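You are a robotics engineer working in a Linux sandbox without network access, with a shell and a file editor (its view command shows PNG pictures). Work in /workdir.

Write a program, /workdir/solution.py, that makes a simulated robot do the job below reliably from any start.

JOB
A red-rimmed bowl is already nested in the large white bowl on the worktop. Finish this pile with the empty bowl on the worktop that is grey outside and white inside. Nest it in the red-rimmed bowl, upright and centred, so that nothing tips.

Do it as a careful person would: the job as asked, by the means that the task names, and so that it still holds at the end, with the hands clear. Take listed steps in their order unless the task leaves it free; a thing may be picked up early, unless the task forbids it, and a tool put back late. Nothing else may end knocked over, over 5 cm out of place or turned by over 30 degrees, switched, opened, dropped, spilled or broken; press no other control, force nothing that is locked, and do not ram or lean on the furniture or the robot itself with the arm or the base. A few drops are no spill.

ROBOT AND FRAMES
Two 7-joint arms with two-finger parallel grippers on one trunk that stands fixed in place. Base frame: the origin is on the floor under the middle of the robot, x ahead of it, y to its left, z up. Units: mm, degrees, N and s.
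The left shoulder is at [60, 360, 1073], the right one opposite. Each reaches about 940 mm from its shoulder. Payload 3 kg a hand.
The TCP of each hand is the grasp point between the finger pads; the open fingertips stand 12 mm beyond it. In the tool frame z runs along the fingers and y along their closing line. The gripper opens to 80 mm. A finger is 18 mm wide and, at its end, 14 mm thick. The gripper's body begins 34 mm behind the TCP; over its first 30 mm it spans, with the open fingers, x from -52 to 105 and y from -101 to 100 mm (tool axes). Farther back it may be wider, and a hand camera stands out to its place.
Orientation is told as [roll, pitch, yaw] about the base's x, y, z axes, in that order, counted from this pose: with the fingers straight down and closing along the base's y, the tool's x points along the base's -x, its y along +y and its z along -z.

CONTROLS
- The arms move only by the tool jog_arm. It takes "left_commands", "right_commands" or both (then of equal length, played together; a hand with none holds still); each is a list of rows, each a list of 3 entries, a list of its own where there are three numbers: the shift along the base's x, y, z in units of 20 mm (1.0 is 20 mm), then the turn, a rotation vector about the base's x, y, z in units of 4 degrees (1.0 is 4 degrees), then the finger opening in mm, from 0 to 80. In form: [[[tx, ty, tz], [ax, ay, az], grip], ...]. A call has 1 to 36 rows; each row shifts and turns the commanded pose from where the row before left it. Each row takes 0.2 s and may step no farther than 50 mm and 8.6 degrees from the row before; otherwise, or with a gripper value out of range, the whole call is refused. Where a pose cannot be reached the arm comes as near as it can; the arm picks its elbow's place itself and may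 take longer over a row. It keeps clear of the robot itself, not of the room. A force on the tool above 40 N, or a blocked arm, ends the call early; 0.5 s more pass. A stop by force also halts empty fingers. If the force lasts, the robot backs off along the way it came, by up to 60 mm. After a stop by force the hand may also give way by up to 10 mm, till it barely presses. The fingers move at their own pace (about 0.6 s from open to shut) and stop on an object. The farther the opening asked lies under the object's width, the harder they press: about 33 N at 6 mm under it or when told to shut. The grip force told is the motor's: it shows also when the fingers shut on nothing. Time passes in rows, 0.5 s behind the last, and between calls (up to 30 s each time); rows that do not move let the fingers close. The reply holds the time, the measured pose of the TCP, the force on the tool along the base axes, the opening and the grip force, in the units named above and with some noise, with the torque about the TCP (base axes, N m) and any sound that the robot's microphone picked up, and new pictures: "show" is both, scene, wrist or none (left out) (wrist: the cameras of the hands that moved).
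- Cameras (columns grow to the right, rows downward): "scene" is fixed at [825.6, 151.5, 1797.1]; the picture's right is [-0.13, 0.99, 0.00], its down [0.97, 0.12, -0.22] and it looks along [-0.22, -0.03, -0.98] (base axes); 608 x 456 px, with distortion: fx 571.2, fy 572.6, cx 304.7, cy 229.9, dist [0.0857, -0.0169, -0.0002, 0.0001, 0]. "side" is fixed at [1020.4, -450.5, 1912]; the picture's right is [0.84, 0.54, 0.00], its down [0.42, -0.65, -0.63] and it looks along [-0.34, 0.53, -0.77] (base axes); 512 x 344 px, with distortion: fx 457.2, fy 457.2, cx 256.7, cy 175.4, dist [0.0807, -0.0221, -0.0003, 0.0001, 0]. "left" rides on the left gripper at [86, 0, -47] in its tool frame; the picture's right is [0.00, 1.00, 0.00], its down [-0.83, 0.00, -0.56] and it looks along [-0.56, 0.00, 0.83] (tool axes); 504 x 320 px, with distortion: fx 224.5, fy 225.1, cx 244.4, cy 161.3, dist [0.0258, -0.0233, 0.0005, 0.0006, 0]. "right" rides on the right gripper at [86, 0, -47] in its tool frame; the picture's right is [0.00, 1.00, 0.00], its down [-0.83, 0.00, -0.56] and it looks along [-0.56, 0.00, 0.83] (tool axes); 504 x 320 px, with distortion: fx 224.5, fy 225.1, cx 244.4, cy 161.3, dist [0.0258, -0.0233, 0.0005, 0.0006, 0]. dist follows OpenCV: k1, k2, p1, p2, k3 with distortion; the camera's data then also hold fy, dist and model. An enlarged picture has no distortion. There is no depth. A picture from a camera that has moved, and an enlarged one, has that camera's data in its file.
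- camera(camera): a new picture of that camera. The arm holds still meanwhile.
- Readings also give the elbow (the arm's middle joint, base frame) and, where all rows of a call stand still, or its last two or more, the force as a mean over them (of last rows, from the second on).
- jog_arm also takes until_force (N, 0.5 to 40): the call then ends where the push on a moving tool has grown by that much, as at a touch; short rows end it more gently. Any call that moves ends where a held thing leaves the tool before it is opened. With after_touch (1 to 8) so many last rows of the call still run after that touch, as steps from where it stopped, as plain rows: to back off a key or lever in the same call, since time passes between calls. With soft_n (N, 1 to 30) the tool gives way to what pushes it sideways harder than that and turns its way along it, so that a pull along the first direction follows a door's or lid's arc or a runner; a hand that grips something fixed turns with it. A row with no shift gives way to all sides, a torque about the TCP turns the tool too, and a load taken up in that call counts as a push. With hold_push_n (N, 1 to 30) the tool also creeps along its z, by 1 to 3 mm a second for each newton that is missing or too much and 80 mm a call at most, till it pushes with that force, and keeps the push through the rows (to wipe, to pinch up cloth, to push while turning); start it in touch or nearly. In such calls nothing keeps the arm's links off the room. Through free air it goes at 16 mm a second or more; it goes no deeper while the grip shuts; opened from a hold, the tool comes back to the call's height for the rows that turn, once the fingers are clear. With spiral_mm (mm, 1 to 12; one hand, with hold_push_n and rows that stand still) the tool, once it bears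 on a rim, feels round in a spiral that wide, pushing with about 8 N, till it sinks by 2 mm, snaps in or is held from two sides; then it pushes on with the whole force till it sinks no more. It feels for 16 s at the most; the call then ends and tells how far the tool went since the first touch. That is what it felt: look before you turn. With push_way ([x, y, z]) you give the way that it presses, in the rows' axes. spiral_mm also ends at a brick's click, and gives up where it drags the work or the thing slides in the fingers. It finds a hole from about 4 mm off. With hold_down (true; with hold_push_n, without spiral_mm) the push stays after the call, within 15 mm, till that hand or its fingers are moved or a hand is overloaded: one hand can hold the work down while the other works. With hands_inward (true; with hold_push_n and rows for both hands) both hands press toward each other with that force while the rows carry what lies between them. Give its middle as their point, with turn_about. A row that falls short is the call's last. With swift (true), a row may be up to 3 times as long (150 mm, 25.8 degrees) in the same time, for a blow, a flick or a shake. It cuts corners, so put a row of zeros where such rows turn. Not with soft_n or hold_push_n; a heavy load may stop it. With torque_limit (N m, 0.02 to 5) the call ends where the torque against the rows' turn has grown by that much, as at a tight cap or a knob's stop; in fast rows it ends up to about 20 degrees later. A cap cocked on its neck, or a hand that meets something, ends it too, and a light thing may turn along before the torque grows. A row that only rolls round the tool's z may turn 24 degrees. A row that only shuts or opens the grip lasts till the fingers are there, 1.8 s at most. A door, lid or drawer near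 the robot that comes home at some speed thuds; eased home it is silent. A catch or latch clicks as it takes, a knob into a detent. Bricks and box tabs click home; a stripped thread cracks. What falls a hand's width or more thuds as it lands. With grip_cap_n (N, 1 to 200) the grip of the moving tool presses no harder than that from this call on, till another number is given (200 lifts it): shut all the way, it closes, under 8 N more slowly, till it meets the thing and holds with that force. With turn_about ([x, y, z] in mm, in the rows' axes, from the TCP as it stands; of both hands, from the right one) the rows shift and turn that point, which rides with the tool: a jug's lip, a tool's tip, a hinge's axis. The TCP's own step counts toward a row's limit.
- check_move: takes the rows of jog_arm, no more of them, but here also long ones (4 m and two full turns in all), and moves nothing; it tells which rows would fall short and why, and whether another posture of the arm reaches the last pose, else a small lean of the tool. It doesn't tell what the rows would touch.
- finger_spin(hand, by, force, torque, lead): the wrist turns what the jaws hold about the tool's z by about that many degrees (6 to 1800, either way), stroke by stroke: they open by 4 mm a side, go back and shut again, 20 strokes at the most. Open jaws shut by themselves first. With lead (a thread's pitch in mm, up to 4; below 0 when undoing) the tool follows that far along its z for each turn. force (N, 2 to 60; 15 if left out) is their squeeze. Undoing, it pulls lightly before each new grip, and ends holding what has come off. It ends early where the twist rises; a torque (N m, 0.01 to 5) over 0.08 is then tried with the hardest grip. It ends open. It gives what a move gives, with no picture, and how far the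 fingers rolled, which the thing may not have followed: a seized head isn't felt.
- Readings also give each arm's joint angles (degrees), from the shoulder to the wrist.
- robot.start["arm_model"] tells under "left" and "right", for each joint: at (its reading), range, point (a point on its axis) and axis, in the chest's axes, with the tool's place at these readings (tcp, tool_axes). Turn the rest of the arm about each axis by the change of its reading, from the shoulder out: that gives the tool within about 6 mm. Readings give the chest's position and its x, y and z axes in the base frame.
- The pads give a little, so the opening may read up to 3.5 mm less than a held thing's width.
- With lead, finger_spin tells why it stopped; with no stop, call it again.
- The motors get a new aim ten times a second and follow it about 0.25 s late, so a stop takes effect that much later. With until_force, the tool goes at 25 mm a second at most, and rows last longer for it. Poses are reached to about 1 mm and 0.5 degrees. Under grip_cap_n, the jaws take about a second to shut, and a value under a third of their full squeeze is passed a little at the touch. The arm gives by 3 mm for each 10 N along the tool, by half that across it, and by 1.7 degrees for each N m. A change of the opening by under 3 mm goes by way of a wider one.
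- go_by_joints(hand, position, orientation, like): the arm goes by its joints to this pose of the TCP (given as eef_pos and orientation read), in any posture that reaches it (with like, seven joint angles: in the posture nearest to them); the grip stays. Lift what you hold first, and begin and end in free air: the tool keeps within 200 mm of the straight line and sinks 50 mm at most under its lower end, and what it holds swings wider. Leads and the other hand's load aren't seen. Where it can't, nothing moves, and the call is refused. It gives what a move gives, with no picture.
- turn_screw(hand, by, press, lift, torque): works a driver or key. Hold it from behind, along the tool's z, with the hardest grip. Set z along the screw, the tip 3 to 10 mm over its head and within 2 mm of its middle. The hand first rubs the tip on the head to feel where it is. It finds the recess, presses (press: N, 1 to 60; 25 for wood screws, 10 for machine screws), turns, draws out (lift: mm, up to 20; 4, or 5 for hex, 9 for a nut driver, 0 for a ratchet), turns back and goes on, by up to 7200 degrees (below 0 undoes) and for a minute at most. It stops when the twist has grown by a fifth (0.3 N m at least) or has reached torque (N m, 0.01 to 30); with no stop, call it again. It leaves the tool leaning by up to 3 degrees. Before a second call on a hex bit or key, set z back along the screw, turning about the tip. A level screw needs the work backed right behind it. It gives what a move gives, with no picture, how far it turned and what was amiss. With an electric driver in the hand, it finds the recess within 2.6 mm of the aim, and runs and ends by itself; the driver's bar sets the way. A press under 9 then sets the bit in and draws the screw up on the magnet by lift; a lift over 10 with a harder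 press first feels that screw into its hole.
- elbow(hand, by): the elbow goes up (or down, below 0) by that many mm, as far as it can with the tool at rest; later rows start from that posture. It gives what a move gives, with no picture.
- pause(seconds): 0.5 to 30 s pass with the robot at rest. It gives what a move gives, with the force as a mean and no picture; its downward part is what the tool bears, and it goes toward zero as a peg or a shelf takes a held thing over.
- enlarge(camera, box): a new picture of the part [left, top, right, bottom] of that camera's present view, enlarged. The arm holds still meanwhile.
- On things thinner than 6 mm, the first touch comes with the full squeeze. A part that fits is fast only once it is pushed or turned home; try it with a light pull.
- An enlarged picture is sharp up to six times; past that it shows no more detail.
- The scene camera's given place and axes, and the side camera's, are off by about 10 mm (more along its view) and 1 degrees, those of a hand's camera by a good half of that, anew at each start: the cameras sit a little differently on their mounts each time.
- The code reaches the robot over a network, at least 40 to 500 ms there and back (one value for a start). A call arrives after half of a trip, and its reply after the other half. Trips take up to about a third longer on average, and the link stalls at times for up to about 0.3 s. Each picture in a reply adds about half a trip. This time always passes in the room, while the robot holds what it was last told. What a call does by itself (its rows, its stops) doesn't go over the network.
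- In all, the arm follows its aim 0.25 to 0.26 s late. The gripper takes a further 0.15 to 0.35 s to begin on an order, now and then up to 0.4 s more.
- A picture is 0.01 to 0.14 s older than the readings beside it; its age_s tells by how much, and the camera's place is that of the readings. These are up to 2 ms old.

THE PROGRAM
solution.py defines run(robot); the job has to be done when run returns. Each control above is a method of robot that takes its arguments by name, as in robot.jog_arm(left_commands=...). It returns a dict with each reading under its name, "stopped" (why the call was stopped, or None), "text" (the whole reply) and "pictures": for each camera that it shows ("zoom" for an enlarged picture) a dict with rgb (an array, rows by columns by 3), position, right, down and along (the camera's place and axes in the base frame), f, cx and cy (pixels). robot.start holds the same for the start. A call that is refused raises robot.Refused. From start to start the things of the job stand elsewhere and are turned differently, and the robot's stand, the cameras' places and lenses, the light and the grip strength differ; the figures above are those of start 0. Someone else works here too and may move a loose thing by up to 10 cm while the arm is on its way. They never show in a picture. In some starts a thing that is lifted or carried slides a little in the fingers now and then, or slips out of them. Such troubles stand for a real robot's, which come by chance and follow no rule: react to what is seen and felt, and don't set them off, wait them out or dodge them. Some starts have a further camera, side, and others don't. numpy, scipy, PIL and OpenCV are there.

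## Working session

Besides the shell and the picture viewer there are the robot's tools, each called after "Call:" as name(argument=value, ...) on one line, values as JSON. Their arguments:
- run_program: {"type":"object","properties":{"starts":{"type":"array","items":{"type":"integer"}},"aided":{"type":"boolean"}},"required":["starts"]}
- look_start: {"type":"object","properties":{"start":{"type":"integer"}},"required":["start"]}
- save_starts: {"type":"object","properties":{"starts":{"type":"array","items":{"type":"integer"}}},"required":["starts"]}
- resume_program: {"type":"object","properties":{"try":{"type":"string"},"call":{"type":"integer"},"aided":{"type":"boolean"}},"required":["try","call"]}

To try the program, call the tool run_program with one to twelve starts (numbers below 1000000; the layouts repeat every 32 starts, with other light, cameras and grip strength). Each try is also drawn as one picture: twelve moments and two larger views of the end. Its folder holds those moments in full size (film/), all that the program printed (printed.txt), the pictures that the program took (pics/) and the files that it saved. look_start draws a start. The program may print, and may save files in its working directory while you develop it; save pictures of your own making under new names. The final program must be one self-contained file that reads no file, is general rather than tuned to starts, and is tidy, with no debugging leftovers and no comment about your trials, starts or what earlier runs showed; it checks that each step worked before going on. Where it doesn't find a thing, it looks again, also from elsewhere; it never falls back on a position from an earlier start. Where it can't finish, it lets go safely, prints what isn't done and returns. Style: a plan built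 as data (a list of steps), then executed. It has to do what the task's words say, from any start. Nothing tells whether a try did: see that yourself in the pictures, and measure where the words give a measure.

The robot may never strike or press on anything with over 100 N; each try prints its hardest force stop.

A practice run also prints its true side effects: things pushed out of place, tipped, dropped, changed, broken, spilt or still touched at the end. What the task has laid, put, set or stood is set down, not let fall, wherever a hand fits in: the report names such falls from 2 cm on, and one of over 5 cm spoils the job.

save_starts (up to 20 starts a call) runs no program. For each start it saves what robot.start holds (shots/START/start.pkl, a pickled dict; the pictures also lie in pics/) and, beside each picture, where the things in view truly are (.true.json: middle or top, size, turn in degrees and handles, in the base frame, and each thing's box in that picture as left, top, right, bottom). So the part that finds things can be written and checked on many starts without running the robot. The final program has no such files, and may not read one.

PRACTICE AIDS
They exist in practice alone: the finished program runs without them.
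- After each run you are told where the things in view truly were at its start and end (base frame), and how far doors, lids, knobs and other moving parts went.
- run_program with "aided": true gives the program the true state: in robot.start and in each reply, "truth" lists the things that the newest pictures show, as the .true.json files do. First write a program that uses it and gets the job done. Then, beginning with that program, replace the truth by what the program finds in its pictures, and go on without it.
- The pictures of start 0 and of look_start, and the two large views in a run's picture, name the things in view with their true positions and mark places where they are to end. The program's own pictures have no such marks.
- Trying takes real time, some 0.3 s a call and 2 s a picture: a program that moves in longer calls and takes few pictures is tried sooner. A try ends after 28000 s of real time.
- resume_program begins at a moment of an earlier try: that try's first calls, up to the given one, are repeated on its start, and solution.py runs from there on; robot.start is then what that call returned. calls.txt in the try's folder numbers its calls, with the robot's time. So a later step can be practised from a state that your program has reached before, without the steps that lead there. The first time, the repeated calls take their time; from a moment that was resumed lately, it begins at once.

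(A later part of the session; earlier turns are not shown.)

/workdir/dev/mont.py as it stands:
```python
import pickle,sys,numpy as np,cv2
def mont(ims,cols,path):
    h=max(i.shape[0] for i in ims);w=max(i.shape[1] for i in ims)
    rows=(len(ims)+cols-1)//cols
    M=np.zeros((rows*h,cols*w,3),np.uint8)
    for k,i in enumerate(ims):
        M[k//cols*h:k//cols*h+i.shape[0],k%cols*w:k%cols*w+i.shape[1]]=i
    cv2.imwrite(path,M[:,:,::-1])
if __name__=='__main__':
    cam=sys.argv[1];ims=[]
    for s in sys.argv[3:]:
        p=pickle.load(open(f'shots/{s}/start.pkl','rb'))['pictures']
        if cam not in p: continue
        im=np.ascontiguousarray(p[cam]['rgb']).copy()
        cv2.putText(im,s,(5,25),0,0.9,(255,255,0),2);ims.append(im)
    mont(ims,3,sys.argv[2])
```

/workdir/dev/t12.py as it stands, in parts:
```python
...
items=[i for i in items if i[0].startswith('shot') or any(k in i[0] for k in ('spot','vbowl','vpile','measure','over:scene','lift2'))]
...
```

View /workdir/runs/020_start17/film.png

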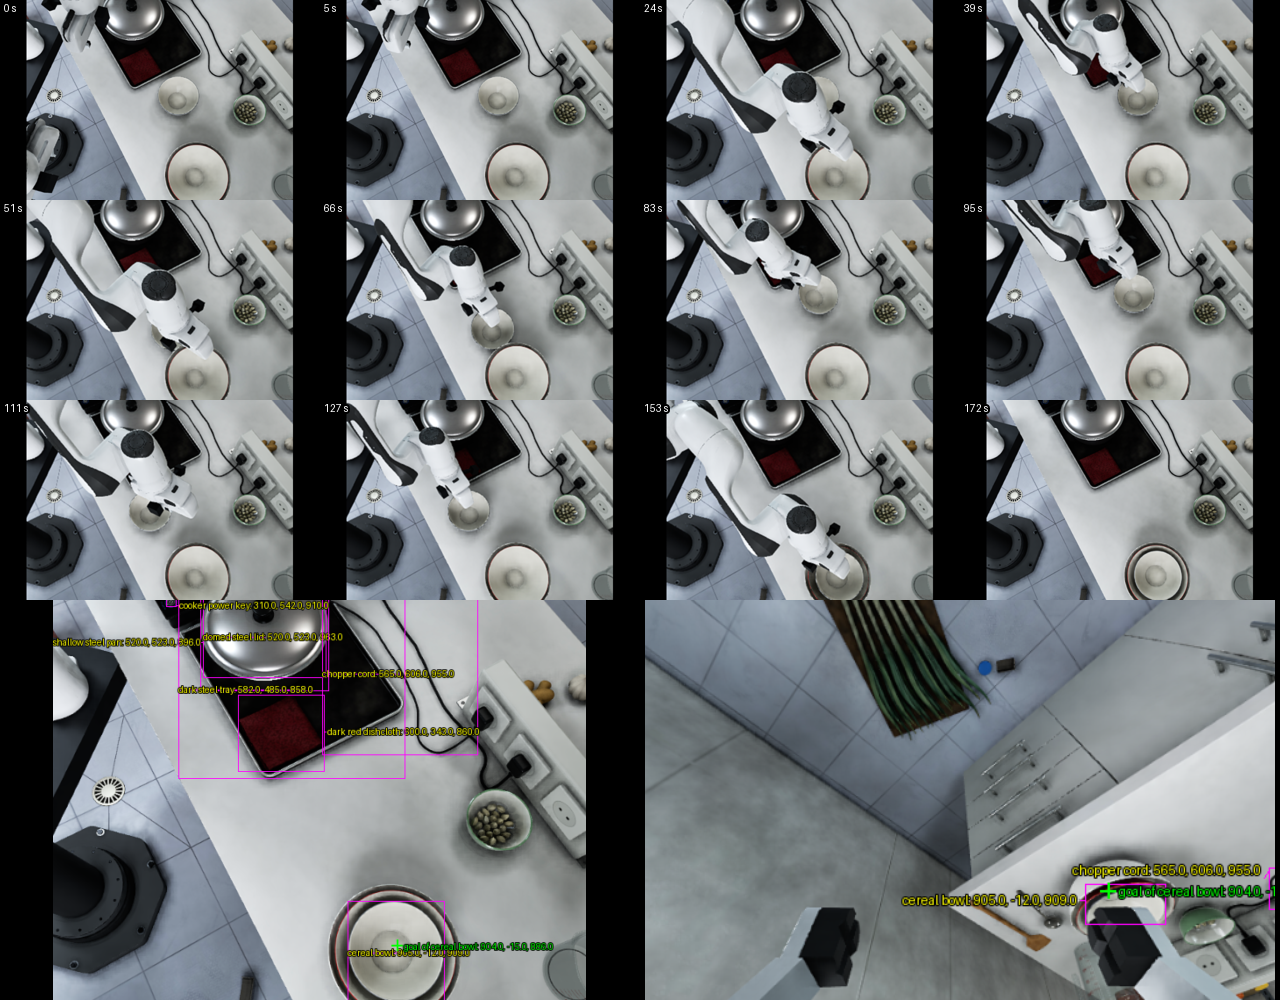

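```bash
cd /workdir && cut -c1-150 runs/020_start17/calls.txt | tail -44; ls runs/020_start17/pics | grep png | tr '\n' ' '; cat dev/v.py
```

```text
10 35.5 s jog_arm
11 38.6 s jog_arm
12 40.8 s jog_arm
13 43.7 s jog_arm
14 46.5 s jog_arm
15 48.5 s jog_arm
16 50.9 s jog_arm
17 54.7 s jog_arm
18 58.1 s jog_arm
19 62.9 s jog_arm
20 66.0 s jog_arm
21 68.4 s jog_arm
22 71.3 s jog_arm
23 73.8 s jog_arm
24 78.2 s jog_arm
25 83.3 s jog_arm
26 85.7 s jog_arm
27 88.0 s jog_arm
28 89.7 s jog_arm
29 91.9 s jog_arm
30 94.7 s jog_arm
31 99.3 s jog_arm
32 102.5 s jog_arm
33 104.7 s jog_arm
34 107.7 s jog_arm
35 110.7 s jog_arm
36 111.8 s jog_arm
37 114.5 s jog_arm
38 118.6 s jog_arm
39 121.9 s jog_arm
40 126.5 s jog_arm
41 129.9 s jog_arm
42 132.1 s jog_arm
43 135.2 s jog_arm
44 137.7 s jog_arm
45 140.7 s jog_arm
46 143.4 s jog_arm
47 149.7 s jog_arm
48 152.5 s jog_arm
49 156.8 s jog_arm
50 159.3 s jog_arm
51 163.0 s jog_arm
52 165.3 s jog_arm
53 171.3 s jog_arm
000_left.png 000_right.png 000_scene.png 000_side.png 001_scene.png 003_scene.png 004_left.png 006_left.png 008_left.png 009_left.png 011_left.png 012_left.png 014_left.png 015_left.png 018_left.png 021_left.png 022_left.png 024_left.png 025_left.png 027_left.png 028_left.png 033_left.png 042_left.png 043_left.png 045_left.png 046_left.png 049_left.png 052_left.png 053_left.png 054_left.png 056_left.png 057_left.png 059_left.png 063_left.png 065_left.png 067_left.png 070_left.png 074_left.png import sys,pickle,cv2,numpy as np
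sys.path.insert(0,'/workdir/dev')
from mont import mont
# v.py run cols n1 n2 ...
L=pickle.load(open(sys.argv[1]+'/log.pkl','rb'))
ims=[]
for n in sys.argv[3:]:
    who,r,T=L[int(n)-1]
    for c,p in r['pictures'].items():
        im=p['rgb'].copy(); cv2.putText(im,f'{n} {who} {c}',(5,18),0,0.55,(255,255,0),1); ims.append(im)
mont(ims,int(sys.argv[2]),'/workdir/dev/a.png')
```

Call:
run_program(starts=[22,23,24,25,26,27,28,29,30,31])

```text
start 22: the program ran to its end; ended at 74 s after 22 calls; force stops 0; side effects: none; picture: runs/021_start22/film.png
truly, at the start (base frame, mm): cereal bowl middle [657.0, 178.0, 884.0], turned 148.0 degrees; noodle bowl top [870.0, 92.0, 865.0], turned -45.0 degrees; dark red dishcloth middle [565.0, 449.0, 860.0], its own corners [[476.0, 452.0, 857.0], [564.0, 363.0, 857.0], [569.0, 365.0, 863.0], [480.0, 452.0, 863.0]], 52% lying open; domed steel lid middle [485.0, 630.0, 963.0], turned -45.0 degrees
truly, at the end (base frame, mm): cereal bowl middle [865.0, 94.0, 909.0], turned 170.0 degrees; noodle bowl top [867.0, 94.0, 865.0], turned -44.0 degrees; domed steel lid middle [485.0, 630.0, 963.0], turned -45.0 degrees; dark red dishcloth middle [565.0, 449.0, 860.0], its own corners [[476.0, 452.0, 857.0], [564.0, 363.0, 857.0], [569.0, 365.0, 863.0], [480.0, 452.0, 863.0]], 52% lying open; shallow steel pan middle [485.0, 630.0, 896.0], turned -45.0 degrees
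truly, parts that move: top right drawer unit drawer slides from 0 (shut) to 495 (open) mm: 0 at the start, 0 to 0 on the way, 0 at the end; second right drawer unit drawer slides from 0 (shut) to 495 (open) mm: 0 at the start, 0 to 0 on the way, 0 at the end
Nested: the grey bowl leans by 1.0 degrees and is 1.6 mm off the middle.

start 23: the program ran to its end; ended at 85 s after 28 calls; force stops 0; side effects: none; picture: runs/021_start23/film.png
truly, at the start (base frame, mm): cereal bowl middle [805.0, 183.0, 884.0], turned -32.0 degrees; noodle bowl top [940.0, 21.0, 865.0], turned -45.0 degrees; dark red dishcloth middle [636.0, 378.0, 860.0], its own corners [[547.0, 381.0, 857.0], [635.0, 292.0, 857.0], [640.0, 294.0, 863.0], [551.0, 381.0, 863.0]], 52% lying open; domed steel lid middle [556.0, 559.0, 963.0], turned -45.0 degrees; shallow steel pan middle [556.0, 559.0, 896.0], turned -45.0 degrees; chopper cord middle [601.0, 641.0, 955.0]; dark steel tray middle [618.0, 520.0, 858.0], turned -45.0 degrees
truly, at the end (base frame, mm): cereal bowl middle [937.0, 23.0, 908.0], turned -25.0 degrees; noodle bowl top [936.0, 23.0, 865.0], turned -45.0 degrees; domed steel lid middle [556.0, 559.0, 963.0], turned -45.0 degrees; shallow steel pan middle [556.0, 559.0, 896.0], turned -45.0 degrees; dark red dishcloth middle [636.0, 378.0, 860.0], its own corners [[547.0, 381.0, 857.0], [635.0, 292.0, 857.0], [640.0, 294.0, 863.0], [551.0, 381.0, 863.0]], 52% lying open; cooker power key middle [346.0, 578.0, 910.0], slid to -0.0 (shut 0.0, open 2.0); chopper cord middle [601.0, 641.0, 955.0]; cooker more key middle [322.0, 601.0, 910.0], slid to -0.0 (shut 0.0, open 2.0); dark steel tray middle [618.0, 520.0, 858.0], turned -45.0 degrees
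truly, parts that move: top right drawer unit drawer slides from 0 (shut) to 495 (open) mm: 0 at the start, 0 to 0 on the way, 0 at the end; second right drawer unit drawer slides from 0 (shut) to 495 (open) mm: 0 at the start, 0 to 0 on the way, 0 at the end; cooker power key slides from 0 (shut) to 2 (open) mm: -0 at the start, -0 to -0 on the way, -0 at the end; cooker more key slides from 0 (shut) to 2 (open) mm: -0 at the start, -0 to -0 on the way, -0 at the end
Nested: the grey bowl leans by 1.1 degrees and is 1.4 mm off the middle.

start 24: the program ran to its end; ended at 120 s after 36 calls; force stops 0; side effects: none; picture: runs/021_start24/film.png
truly, at the start (base frame, mm): cereal bowl middle [687.0, 108.0, 884.0], turned 84.0 degrees; noodle bowl top [905.0, -14.0, 865.0], turned -45.0 degrees; domed steel lid middle [520.0, 523.0, 963.0], turned -45.0 degrees; dark red dishcloth middle [600.0, 343.0, 860.0], its own corners [[512.0, 346.0, 857.0], [599.0, 257.0, 857.0], [605.0, 259.0, 863.0], [515.0, 346.0, 863.0]], 52% lying open; shallow steel pan middle [520.0, 523.0, 896.0], turned -45.0 degrees; dark steel tray middle [582.0, 485.0, 858.0], turned -45.0 degrees; chopper cord middle [565.0, 606.0, 955.0]; cooker power key middle [310.0, 542.0, 910.0], slid to -0.0 (shut 0.0, open 2.0)
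truly, at the end (base frame, mm): cereal bowl middle [906.0, -15.0, 908.0], turned 116.0 degrees; noodle bowl top [906.0, -14.0, 865.0], turned -45.0 degrees; domed steel lid middle [520.0, 523.0, 963.0], turned -45.0 degrees; chopper cord middle [565.0, 606.0, 955.0]; shallow steel pan middle [520.0, 523.0, 896.0], turned -45.0 degrees; dark red dishcloth middle [600.0, 343.0, 860.0], its own corners [[512.0, 346.0, 857.0], [599.0, 257.0, 857.0], [605.0, 259.0, 863.0], [515.0, 346.0, 863.0]], 52% lying open; cooker power key middle [310.0, 542.0, 910.0], slid to -0.0 (shut 0.0, open 2.0); dark steel tray middle [582.0, 485.0, 858.0], turned -45.0 degrees; cooker more key middle [287.0, 566.0, 910.0], slid to -0.0 (shut 0.0, open 2.0)
truly, parts that move: cooker power key slides from 0 (shut) to 2 (open) mm: -0 at the start, -0 to -0 on the way, -0 at the end; top right drawer unit drawer slides from 0 (shut) to 495 (open) mm: 0 at the start, 0 to 0 on the way, 0 at the end; second right drawer unit drawer slides from 0 (shut) to 495 (open) mm: 0 at the start, 0 to 0 on the way, 0 at the end; cooker more key slides from 0 (shut) to 2 (open) mm: -0 at the start, -0 to -0 on the way, -0 at the end
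Setback at 'lift the bowl': stopped in row 10 (left hand): the held thing left the tool; the commanded pose is now the measured one
Nested: the grey bowl leans by 1.7 degrees and is 0.8 mm off the middle.

start 25: the program ran to its end; ended at 75 s after 22 calls; force stops 0; side effects: none; picture: runs/021_start25/film.png
truly, at the start (base frame, mm): cereal bowl middle [596.0, 138.0, 884.0], turned -123.0 degrees; noodle bowl top [870.0, 22.0, 865.0], turned -45.0 degrees; dark red dishcloth middle [565.0, 379.0, 860.0], its own corners [[476.0, 381.0, 857.0], [564.0, 292.0, 857.0], [569.0, 294.0, 863.0], [480.0, 381.0, 863.0]], 52% lying open; domed steel lid middle [485.0, 559.0, 963.0], turned -45.0 degrees; dark steel tray middle [547.0, 521.0, 858.0], turned -45.0 degrees; shallow steel pan middle [485.0, 559.0, 896.0], turned -45.0 degrees; chopper cord middle [530.0, 642.0, 955.0]
truly, at the end (base frame, mm): cereal bowl middle [865.0, 23.0, 908.0], turned -104.0 degrees; noodle bowl top [866.0, 23.0, 865.0], turned -45.0 degrees; domed steel lid middle [485.0, 559.0, 963.0], turned -45.0 degrees; dark red dishcloth middle [565.0, 379.0, 860.0], its own corners [[476.0, 381.0, 857.0], [564.0, 292.0, 857.0], [569.0, 294.0, 863.0], [480.0, 381.0, 863.0]], 52% lying open; chopper cord middle [530.0, 642.0, 955.0]; shallow steel pan middle [485.0, 559.0, 896.0], turned -45.0 degrees; dark steel tray middle [547.0, 521.0, 858.0], turned -45.0 degrees
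truly, parts that move: top right drawer unit drawer slides from 0 (shut) to 495 (open) mm: 0 at the start, 0 to 0 on the way, 0 at the end; second right drawer unit drawer slides from 0 (shut) to 495 (open) mm: 0 at the start, 0 to 0 on the way, 0 at the end
Nested: the grey bowl leans by 1.4 degrees and is 1.1 mm off the middle.

start 26: the program ran to its end; ended at 70 s after 22 calls; force stops 0; side effects: none; picture: runs/021_start26/film.png
truly, at the start (base frame, mm): cereal bowl middle [745.0, 241.0, 884.0], turned -54.0 degrees; noodle bowl top [905.0, 57.0, 865.0], turned -45.0 degrees; domed steel lid middle [520.0, 594.0, 963.0], turned -45.0 degrees; chopper cord middle [566.0, 677.0, 955.0]; dark red dishcloth middle [600.0, 414.0, 860.0], its own corners [[512.0, 416.0, 857.0], [599.0, 327.0, 857.0], [605.0, 329.0, 863.0], [515.0, 416.0, 863.0]], 52% lying open; shallow steel pan middle [520.0, 594.0, 896.0], turned -45.0 degrees; dark steel tray middle [583.0, 556.0, 858.0], turned -45.0 degrees
truly, at the end (base frame, mm): cereal bowl middle [901.0, 59.0, 908.0], turned -46.0 degrees; noodle bowl top [902.0, 57.0, 865.0], turned -45.0 degrees; domed steel lid middle [520.0, 594.0, 963.0], turned -45.0 degrees; dark red dishcloth middle [600.0, 414.0, 860.0], its own corners [[512.0, 416.0, 857.0], [599.0, 327.0, 857.0], [605.0, 329.0, 863.0], [515.0, 416.0, 863.0]], 52% lying open; shallow steel pan middle [520.0, 594.0, 896.0], turned -45.0 degrees; chopper cord middle [566.0, 677.0, 955.0]; dark steel tray middle [583.0, 556.0, 858.0], turned -45.0 degrees
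truly, parts that move: top right drawer unit drawer slides from 0 (shut) to 495 (open) mm: 0 at the start, 0 to 0 on the way, 0 at the end; second right drawer unit drawer slides from 0 (shut) to 495 (open) mm: 0 at the start, 0 to 0 on the way, 0 at the end
Nested: the grey bowl leans by 0.6 degrees and is 1.7 mm off the middle.

start 27: the program ran to its end; ended at 104 s after 35 calls; force stops 0; side effects: none; picture: runs/021_start27/film.png
truly, at the start (base frame, mm): cereal bowl middle [783.0, 260.0, 884.0], turned -154.0 degrees; noodle bowl top [870.0, 21.0, 865.0], turned -45.0 degrees; dark red dishcloth middle [565.0, 378.0, 860.0], its own corners [[476.0, 381.0, 857.0], [564.0, 292.0, 857.0], [569.0, 294.0, 863.0], [480.0, 381.0, 863.0]], 52% lying open; domed steel lid middle [485.0, 559.0, 963.0], turned -45.0 degrees; dark steel tray middle [547.0, 520.0, 858.0], turned -45.0 degrees; shallow steel pan middle [485.0, 559.0, 896.0], turned -45.0 degrees; chopper cord middle [530.0, 641.0, 955.0]
truly, at the end (base frame, mm): cereal bowl middle [869.0, 23.0, 910.0], turned -155.0 degrees; noodle bowl top [867.0, 23.0, 865.0], turned -45.0 degrees; domed steel lid middle [485.0, 559.0, 963.0], turned -45.0 degrees; dark red dishcloth middle [565.0, 378.0, 860.0], its own corners [[476.0, 381.0, 857.0], [564.0, 292.0, 857.0], [569.0, 294.0, 863.0], [480.0, 381.0, 863.0]], 52% lying open; chopper cord middle [530.0, 641.0, 955.0]; shallow steel pan middle [485.0, 559.0, 896.0], turned -45.0 degrees; dark steel tray middle [547.0, 520.0, 858.0], turned -45.0 degrees
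truly, parts that move: top right drawer unit drawer slides from 0 (shut) to 495 (open) mm: 0 at the start, 0 to 0 on the way, 0 at the end; second right drawer unit drawer slides from 0 (shut) to 495 (open) mm: 0 at the start, 0 to 0 on the way, 0 at the end
Setback at 'lift the bowl': stopped in row 10 (left hand): the held thing left the tool; the commanded pose is now the measured one
Nested: the grey bowl leans by 1.9 degrees and is 1.2 mm off the middle.

start 28: the program ran to its end; ended at 64 s after 22 calls; force stops 0; side effects: none; picture: runs/021_start28/film.png
truly, at the start (base frame, mm): cereal bowl middle [514.0, -325.0, 884.0], turned -115.0 degrees; noodle bowl top [580.0, -550.0, 865.0], turned -90.0 degrees; noodle bowl middle [580.0, -550.0, 899.0], turned -90.0 degrees; large white bowl middle [580.0, -550.0, 893.0], turned -90.0 degrees; dark red dishcloth middle [617.0, -82.0, 860.0], its own corners [[556.0, -17.0, 857.0], [555.0, -142.0, 857.0], [560.0, -145.0, 863.0], [559.0, -20.0, 863.0]], 52% lying open; domed steel lid middle [688.0, 102.0, 963.0], turned -90.0 degrees
truly, at the end (base frame, mm): cereal bowl middle [577.0, -548.0, 909.0], turned -155.0 degrees; noodle bowl top [578.0, -549.0, 865.0], turned -90.0 degrees; teal chopper motor middle [512.0, 621.0, 1083.0], turned -152.0 degrees; cooker less key middle [553.0, 328.0, 910.0], slid to -0.0 (shut 0.0, open 2.0); cooker more key middle [553.0, 297.0, 910.0], slid to -0.0 (shut 0.0, open 2.0); cooker power key middle [553.0, 264.0, 910.0], slid to -0.0 (shut 0.0, open 2.0); teal chopper lid middle [531.0, 631.0, 992.0], turned -66.0 degrees; steel stock pot middle [755.0, 374.0, 1005.0], turned -90.0 degrees; noodle bowl middle [578.0, -549.0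, 899.0], turned -90.0 degrees; large white bowl middle [578.0, -549.0, 893.0], turned -90.0 degrees; black induction cooker middle [707.0, 373.0, 880.0], turned -90.0 degrees; steel chopper bowl middle [531.0, 631.0, 916.0], turned -66.0 degrees; white chopper spindle middle [531.0, 631.0, 931.0], turned -90.0 degrees; domed steel lid middle [688.0, 102.0, 963.0], turned -90.0 degrees
truly, parts that move: cooker less key slides from 0 (shut) to 2 (open) mm: -0 at the start, -0 to -0 on the way, -0 at the end; cooker more key slides from 0 (shut) to 2 (open) mm: -0 at the start, -0 to -0 on the way, -0 at the end; cooker power key slides from 0 (shut) to 2 (open) mm: -0 at the start, -0 to -0 on the way, -0 at the end; top right drawer unit drawer slides from 0 (shut) to 495 (open) mm: 0 at the start, 0 to 0 on the way, 0 at the end; second right drawer unit drawer slides from 0 (shut) to 495 (open) mm: 0 at the start, 0 to 0 on the way, 0 at the end
Nested: the grey bowl leans by 0.9 degrees and is 1.9 mm off the middle.

start 29: the program ran to its end; ended at 69 s after 22 calls; force stops 0; side effects: none; picture: runs/021_start29/film.png
truly, at the start (base frame, mm): cereal bowl middle [730.0, 272.0, 884.0], turned 51.0 degrees; noodle bowl top [870.0, 92.0, 865.0], turned -45.0 degrees; dark red dishcloth middle [565.0, 449.0, 860.0], its own corners [[476.0, 452.0, 857.0], [564.0, 362.0, 857.0], [569.0, 365.0, 863.0], [480.0, 452.0, 863.0]], 52% lying open; domed steel lid middle [485.0, 629.0, 963.0], turned -45.0 degrees
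truly, at the end (base frame, mm): cereal bowl middle [866.0, 95.0, 910.0], turned 60.0 degrees; noodle bowl top [867.0, 93.0, 865.0], turned -46.0 degrees; domed steel lid middle [485.0, 629.0, 963.0], turned -45.0 degrees; dark red dishcloth middle [565.0, 449.0, 860.0], its own corners [[476.0, 452.0, 857.0], [564.0, 362.0, 857.0], [569.0, 365.0, 863.0], [480.0, 452.0, 863.0]], 52% lying open; shallow steel pan middle [485.0, 629.0, 896.0], turned -45.0 degrees
truly, parts that move: top right drawer unit drawer slides from 0 (shut) to 495 (open) mm: 0 at the start, 0 to 0 on the way, 0 at the end; second right drawer unit drawer slides from 0 (shut) to 495 (open) mm: 0 at the start, 0 to 0 on the way, 0 at the end
Nested: the grey bowl leans by 1.7 degrees and is 1.9 mm off the middle.

start 30: the program ran to its end; ended at 71 s after 22 calls; force stops 0; side effects: none; picture: runs/021_start30/film.png
truly, at the start (base frame, mm): cereal bowl middle [808.0, 188.0, 884.0], turned 61.0 degrees; noodle bowl top [905.0, -14.0, 865.0], turned -45.0 degrees; dark red dishcloth middle [600.0, 343.0, 860.0], its own corners [[512.0, 346.0, 857.0], [599.0, 257.0, 857.0], [605.0, 259.0, 863.0], [515.0, 346.0, 863.0]], 52% lying open; domed steel lid middle [520.0, 523.0, 963.0], turned -45.0 degrees; noodle bowl middle [905.0, -14.0, 899.0], turned -45.0 degrees; large white bowl middle [905.0, -14.0, 893.0], turned -45.0 degrees; shallow steel pan middle [520.0, 523.0, 896.0], turned -45.0 degrees
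truly, at the end (base frame, mm): cereal bowl middle [904.0, -14.0, 909.0], turned 69.0 degrees; noodle bowl top [904.0, -14.0, 865.0], turned -45.0 degrees; domed steel lid middle [520.0, 523.0, 963.0], turned -45.0 degrees; chopper cord middle [565.0, 606.0, 955.0]; shallow steel pan middle [520.0, 523.0, 896.0], turned -45.0 degrees; dark red dishcloth middle [600.0, 343.0, 860.0], its own corners [[512.0, 346.0, 857.0], [599.0, 257.0, 857.0], [605.0, 259.0, 863.0], [515.0, 346.0, 863.0]], 52% lying open; dark steel tray middle [582.0, 485.0, 858.0], turned -45.0 degrees
truly, parts that move: top right drawer unit drawer slides from 0 (shut) to 495 (open) mm: 0 at the start, 0 to 0 on the way, 0 at the end; second right drawer unit drawer slides from 0 (shut) to 495 (open) mm: 0 at the start, 0 to 0 on the way, 0 at the end
Nested: the grey bowl leans by 0.5 degrees and is 0.9 mm off the middle.

start 31: the program ran to its end; ended at 66 s after 22 calls; force stops 0; side effects: none; picture: runs/021_start31/film.png
truly, at the start (base frame, mm): cereal bowl middle [757.0, 199.0, 884.0], turned -33.0 degrees; noodle bowl top [905.0, -14.0, 865.0], turned -45.0 degrees; domed steel lid middle [520.0, 523.0, 963.0], turned -45.0 degrees; dark red dishcloth middle [600.0, 343.0, 860.0], its own corners [[512.0, 346.0, 857.0], [599.0, 256.0, 857.0], [605.0, 258.0, 863.0], [515.0, 345.0, 863.0]], 52% lying open; chopper cord middle [566.0, 606.0, 955.0]; shallow steel pan middle [520.0, 523.0, 896.0], turned -45.0 degrees; dark steel tray middle [583.0, 485.0, 858.0], turned -45.0 degrees
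truly, at the end (base frame, mm): cereal bowl middle [902.0, -15.0, 908.0], turned -25.0 degrees; noodle bowl top [901.0, -13.0, 865.0], turned -45.0 degrees; domed steel lid middle [520.0, 523.0, 963.0], turned -45.0 degrees; chopper cord middle [566.0, 606.0, 955.0]; shallow steel pan middle [520.0, 523.0, 896.0], turned -45.0 degrees; dark red dishcloth middle [600.0, 343.0, 860.0], its own corners [[512.0, 346.0, 857.0], [599.0, 256.0, 857.0], [605.0, 258.0, 863.0], [515.0, 345.0, 863.0]], 52% lying open; dark steel tray middle [583.0, 485.0, 858.0], turned -45.0 degrees
truly, parts that move: top right drawer unit drawer slides from 0 (shut) to 495 (open) mm: 0 at the start, 0 to 0 on the way, 0 at the end; second right drawer unit drawer slides from 0 (shut) to 495 (open) mm: 0 at the start, 0 to 0 on the way, 0 at the end
Nested: the grey bowl leans by 1.8 degrees and is 0.7 mm off the middle.
```

View /workdir/runs/021_start28/film.png

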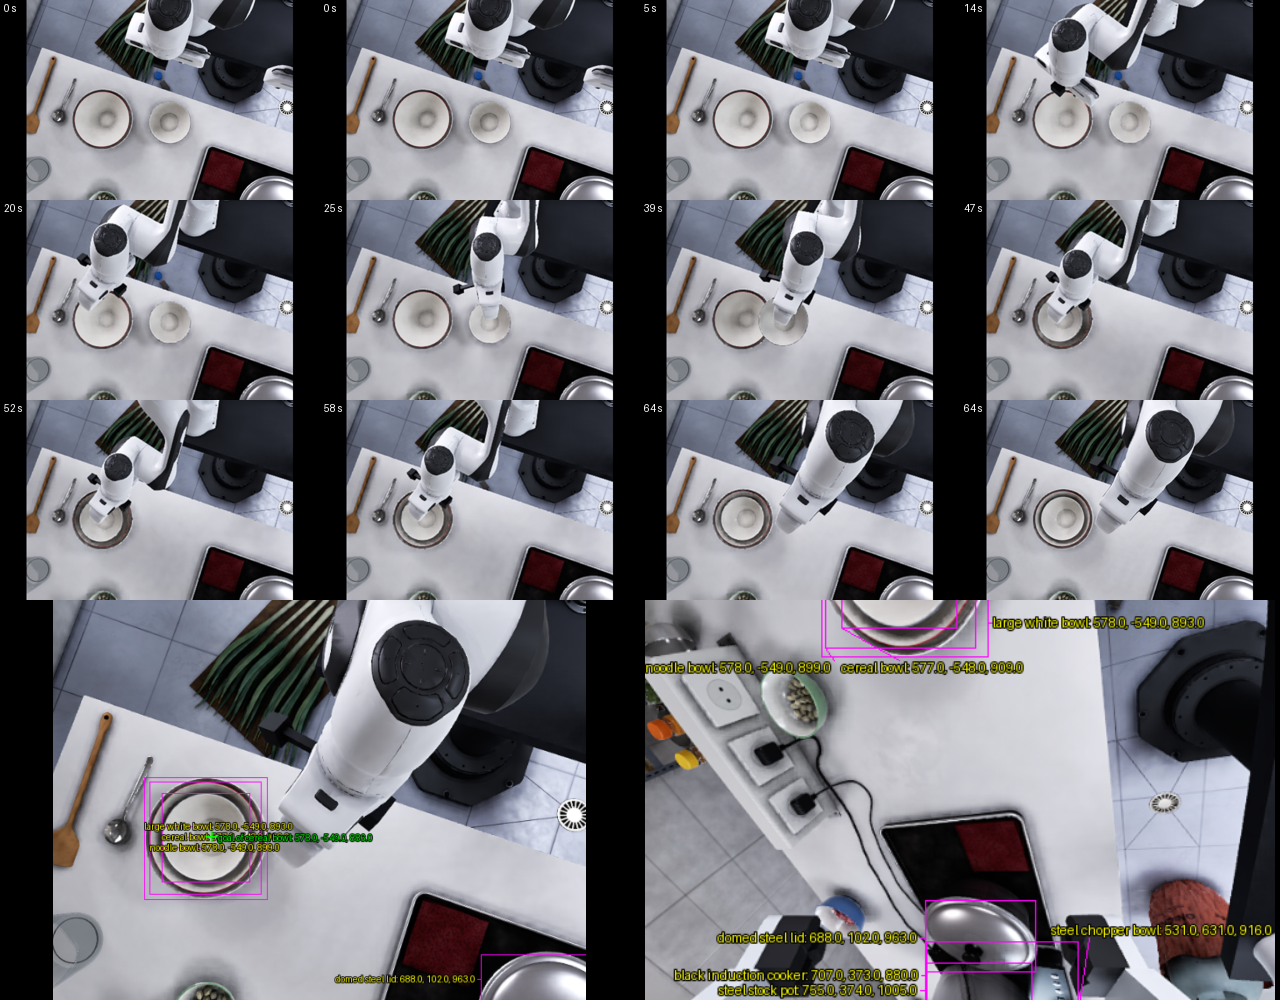

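```bash
cd /workdir && python - <<'EOF'
import sys,glob,cv2
sys.path.insert(0,'dev')
from mont import mont
ims=[]
for d in sorted(glob.glob('runs/02[01]_*')):
    p=sorted(glob.glob(d+'/pics/*.png'))[-1]
    im=cv2.imread(p)[...,::-1].copy(); im=cv2.resize(im,None,fx=.7,fy=.7,interpolation=cv2.INTER_AREA); cv2.putText(im,d[9:],(5,18),0,0.6,(255,255,0),2); ims.append(im)
mont(ims,4,'dev/a.png')
EOF
```

```text
(no output)
```

View /workdir/dev/a.png

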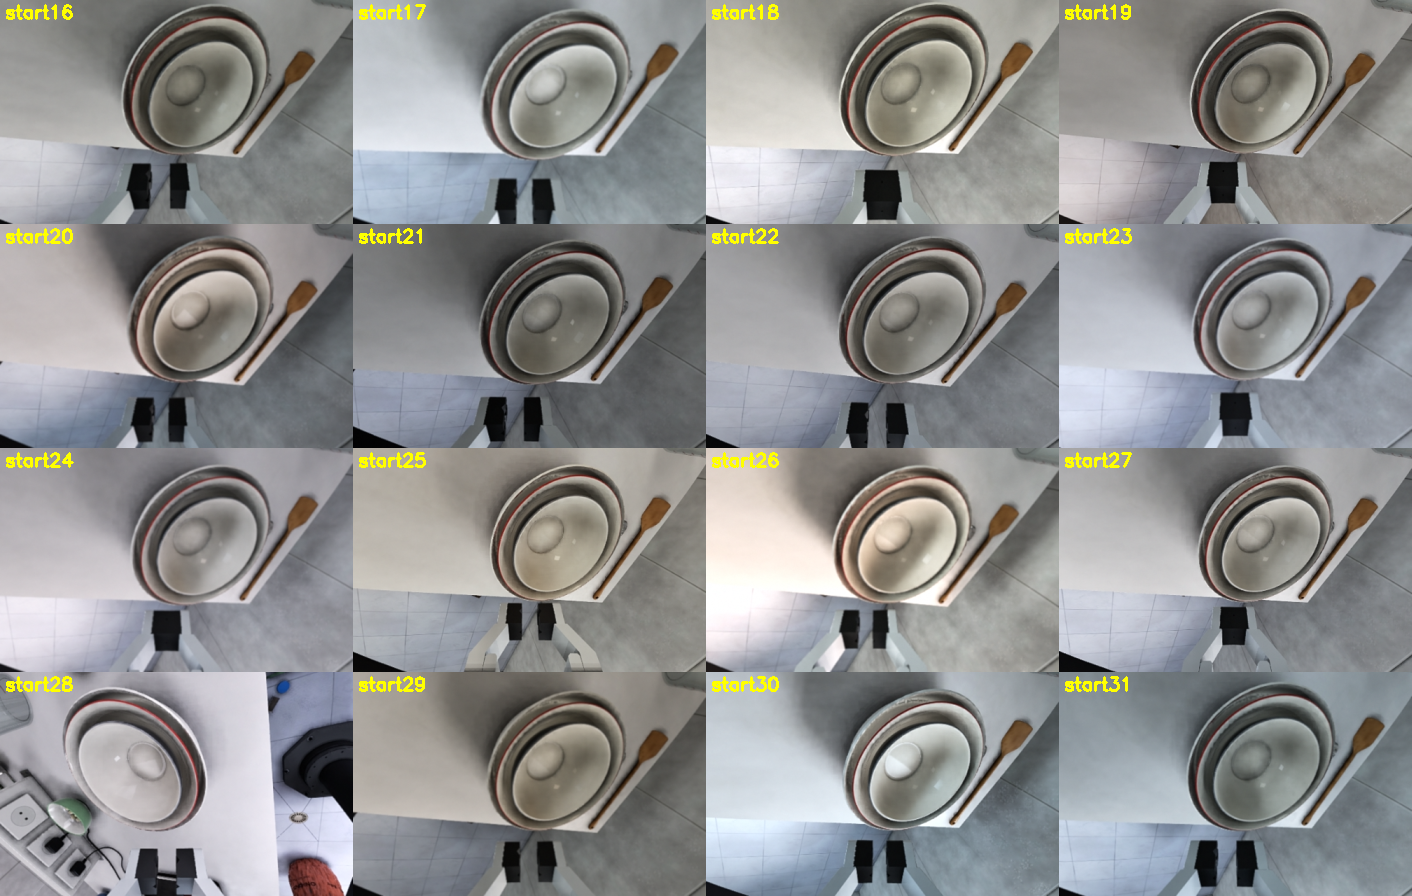

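Call:
save_starts(starts=[28,60,92,124,23,25])

```text
shots/28: start.pkl, pics/000_scene.true.json, pics/000_right.true.json, pics/000_left.true.json, pics/000_side.true.json
shots/60: start.pkl, pics/000_scene.true.json, pics/000_right.true.json, pics/000_left.true.json, pics/000_side.true.json
shots/92: start.pkl, pics/000_scene.true.json, pics/000_right.true.json, pics/000_left.true.json, pics/000_side.true.json
shots/124: start.pkl, pics/000_scene.true.json, pics/000_right.true.json, pics/000_left.true.json, pics/000_side.true.json
shots/23: start.pkl, pics/000_scene.true.json, pics/000_right.true.json, pics/000_left.true.json, pics/000_side.true.json
shots/25: start.pkl, pics/000_scene.true.json, pics/000_right.true.json, pics/000_left.true.json, pics/000_side.true.json
```

```bash
cd /workdir && cat > dev/t18.py <<'EOF'
import glob,re,sys,numpy as np
for f in sorted(glob.glob('runs/*/log.txt')):
    rows=[]
    for l in open(f):
        m=re.match(r'(\d+) (\S+) t(\d+) \[([^\]]*)\] \[([^\]]*)\] F \[([^\]]*)\] w (\S+) (.*)\| \[([^\]]*)\] (\S+)',l)
        if m: rows.append((m[2].split('<')[0],np.array(m[4].split(),float),float(m[7]),np.array(m[9].split(','),float),m[10]))
    for i in range(1,len(rows)):
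        a,b=rows[i-1],rows[i]
        if b[0].startswith('lift') and a[2]>1.5 and b[2]<1:
            nxt=[r for r in rows[i:] if r[0].startswith('reach')]
            if not nxt: continue
            way=(a[1]-a[3])[:2]; way/=np.linalg.norm(way); d=(nxt[0][3]-a[3])[:2]
            print(f[5:-8],'along',round(d@way),'across',round(d@[-way[1],way[0]]),'tilt',a[4],nxt[0][4])
EOF
python dev/t18.py; cat dev/t12.py; ls shots; python - <<'EOF'
import pickle,json
for s in (28,60,92,124):
    r=pickle.load(open(f'/workdir/shots/{s}/start.pkl','rb')); print(s,r['left_eef_pos'],r['right_eef_pos'],r['pictures']['scene']['position'],list(r['pictures']))
T={}
for c in('scene','left','right','side'):
    j=json.load(open(f'/workdir/shots/28/pics/000_{c}.true.json'))
    for t in (j if isinstance(j,list) else j.get('things',j)): T[t['name']]=t
for n,t in T.items(): print(n,t.get('centre') or t.get('top'),t.get('size'))
EOF
```

```text
010_start0 along 107 across 0 tilt 0 0
010_start0 along 31 across -17 tilt 1 0
011_start12 along 53 across 0 tilt 0 0
011_start12 along 39 across -8 tilt 1 0
011_start12 along -10 across 0 tilt 2 0
011_start12 along 54 across -3 tilt 0 0
011_start2 along 28 across -1 tilt 1 0
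011_start71 along 22 across -1 tilt 1 0
016_start10 along 69 across 23 tilt 36 0
016_start10 along 51 across 0 tilt 0 0
017_start2 along 151 across -25 tilt 0 1
017_start7 along 28 across 1 tilt 0 0
019_start12 along 32 across 0 tilt 0 0
# wide search false positives / misses with the present thresholds
exec(open('dev/t8.py').read().split('P=grid')[0].replace("00[45]","00[4568]"))
items=[i for i in items if i[0].startswith('shot') or any(k in i[0] for k in ('spot','vbowl','vpile','measure','over:scene','lift2'))]
P=grid(np.arange(350,1100,4),span(560,4),[GREY.top],[0],[0])
def work(it):
    n,p,tr=it; v=View(p)
    f=locate(v,GREY,P[np.linalg.norm(P[:,:2]-tr[:2],axis=1)>70],tries=6)
    if f and np.linalg.norm(f.pose[:2]-tr[:2])>40: print('FALSE',n,f.pose,f.merit,f.floor.hits/max(f.floor.seen,20))
    if n.endswith('scene') and (n.startswith('shot') or ':1:' in n) or 'vbowl' in n:
        f=locate(v,GREY,P,tries=6)
        if not f: print('miss',n)
        else: return f.merit,f.floor.hits/max(f.floor.seen,20)
with Pool(2) as pool: R=np.array([r for r in pool.map(work,items) if r])
print(len(items),len(R),np.percentile(R,[0,5,50],axis=0))
0
1
10
11
12
124
13
14
15
2
23
25
28
3
4
5
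6
60
7
8
9
92
28 [332.4, -48.1, 1158.9] [351.3, -401.4, 1168.1] [ 526.4 -354.8 1862.9] ['scene', 'right', 'left', 'side']
60 [484.6, -20.7, 1213.8] [406.9, -481.4, 1164.6] [ 418.5 -127.  1852.5] ['scene', 'right', 'left', 'side']
92 [559.4, -1.5, 1255.8] [351.2, -500.5, 1250.3] [ 690.6 -168.6 1842.9] ['scene', 'right', 'left', 'side']
124 [558.4, -41.5, 1234.5] [424.5, -467.1, 1160.6] [ 589.8  -41.9 1812.7] ['scene', 'right', 'left', 'side']
cereal bowl [514.0, -325.0, 884.0] [150.0, 148.0, 68.0]
noodle bowl [580.0, -550.0, 899.0] [190.0, 187.0, 85.0]
large white bowl [580.0, -550.0, 893.0] [210.0, 205.0, 86.0]
dark red dishcloth [617.0, -82.0, 860.0] None
domed steel lid [688.0, 102.0, 963.0] [240.0, 240.0, 59.0]
```

Call:
save_starts(starts=[16,17,18,19,20,21,22,24,26,27,29,30,31])

```text
shots/16: start.pkl, pics/000_scene.true.json, pics/000_right.true.json, pics/000_left.true.json, pics/000_side.true.json
shots/17: start.pkl, pics/000_scene.true.json, pics/000_right.true.json, pics/000_left.true.json, pics/000_side.true.json
shots/18: start.pkl, pics/000_scene.true.json, pics/000_right.true.json, pics/000_left.true.json, pics/000_side.true.json
shots/19: start.pkl, pics/000_scene.true.json, pics/000_right.true.json, pics/000_left.true.json, pics/000_side.true.json
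shots/20: start.pkl, pics/000_scene.true.json, pics/000_right.true.json, pics/000_left.true.json, pics/000_side.true.json
shots/21: start.pkl, pics/000_scene.true.json, pics/000_right.true.json, pics/000_left.true.json, pics/000_side.true.json
shots/22: start.pkl, pics/000_scene.true.json, pics/000_right.true.json, pics/000_left.true.json, pics/000_side.true.json
shots/24: start.pkl, pics/000_scene.true.json, pics/000_right.true.json, pics/000_left.true.json, pics/000_side.true.json
shots/26: start.pkl, pics/000_scene.true.json, pics/000_right.true.json, pics/000_left.true.json, pics/000_side.true.json
shots/27: start.pkl, pics/000_scene.true.json, pics/000_right.true.json, pics/000_left.true.json, pics/000_side.true.json
shots/29: start.pkl, pics/000_scene.true.json, pics/000_right.true.json, pics/000_left.true.json, pics/000_side.true.json
shots/30: start.pkl, pics/000_scene.true.json, pics/000_right.true.json, pics/000_left.true.json, pics/000_side.true.json
shots/31: start.pkl, pics/000_scene.true.json, pics/000_right.true.json, pics/000_left.true.json, pics/000_side.true.json
```

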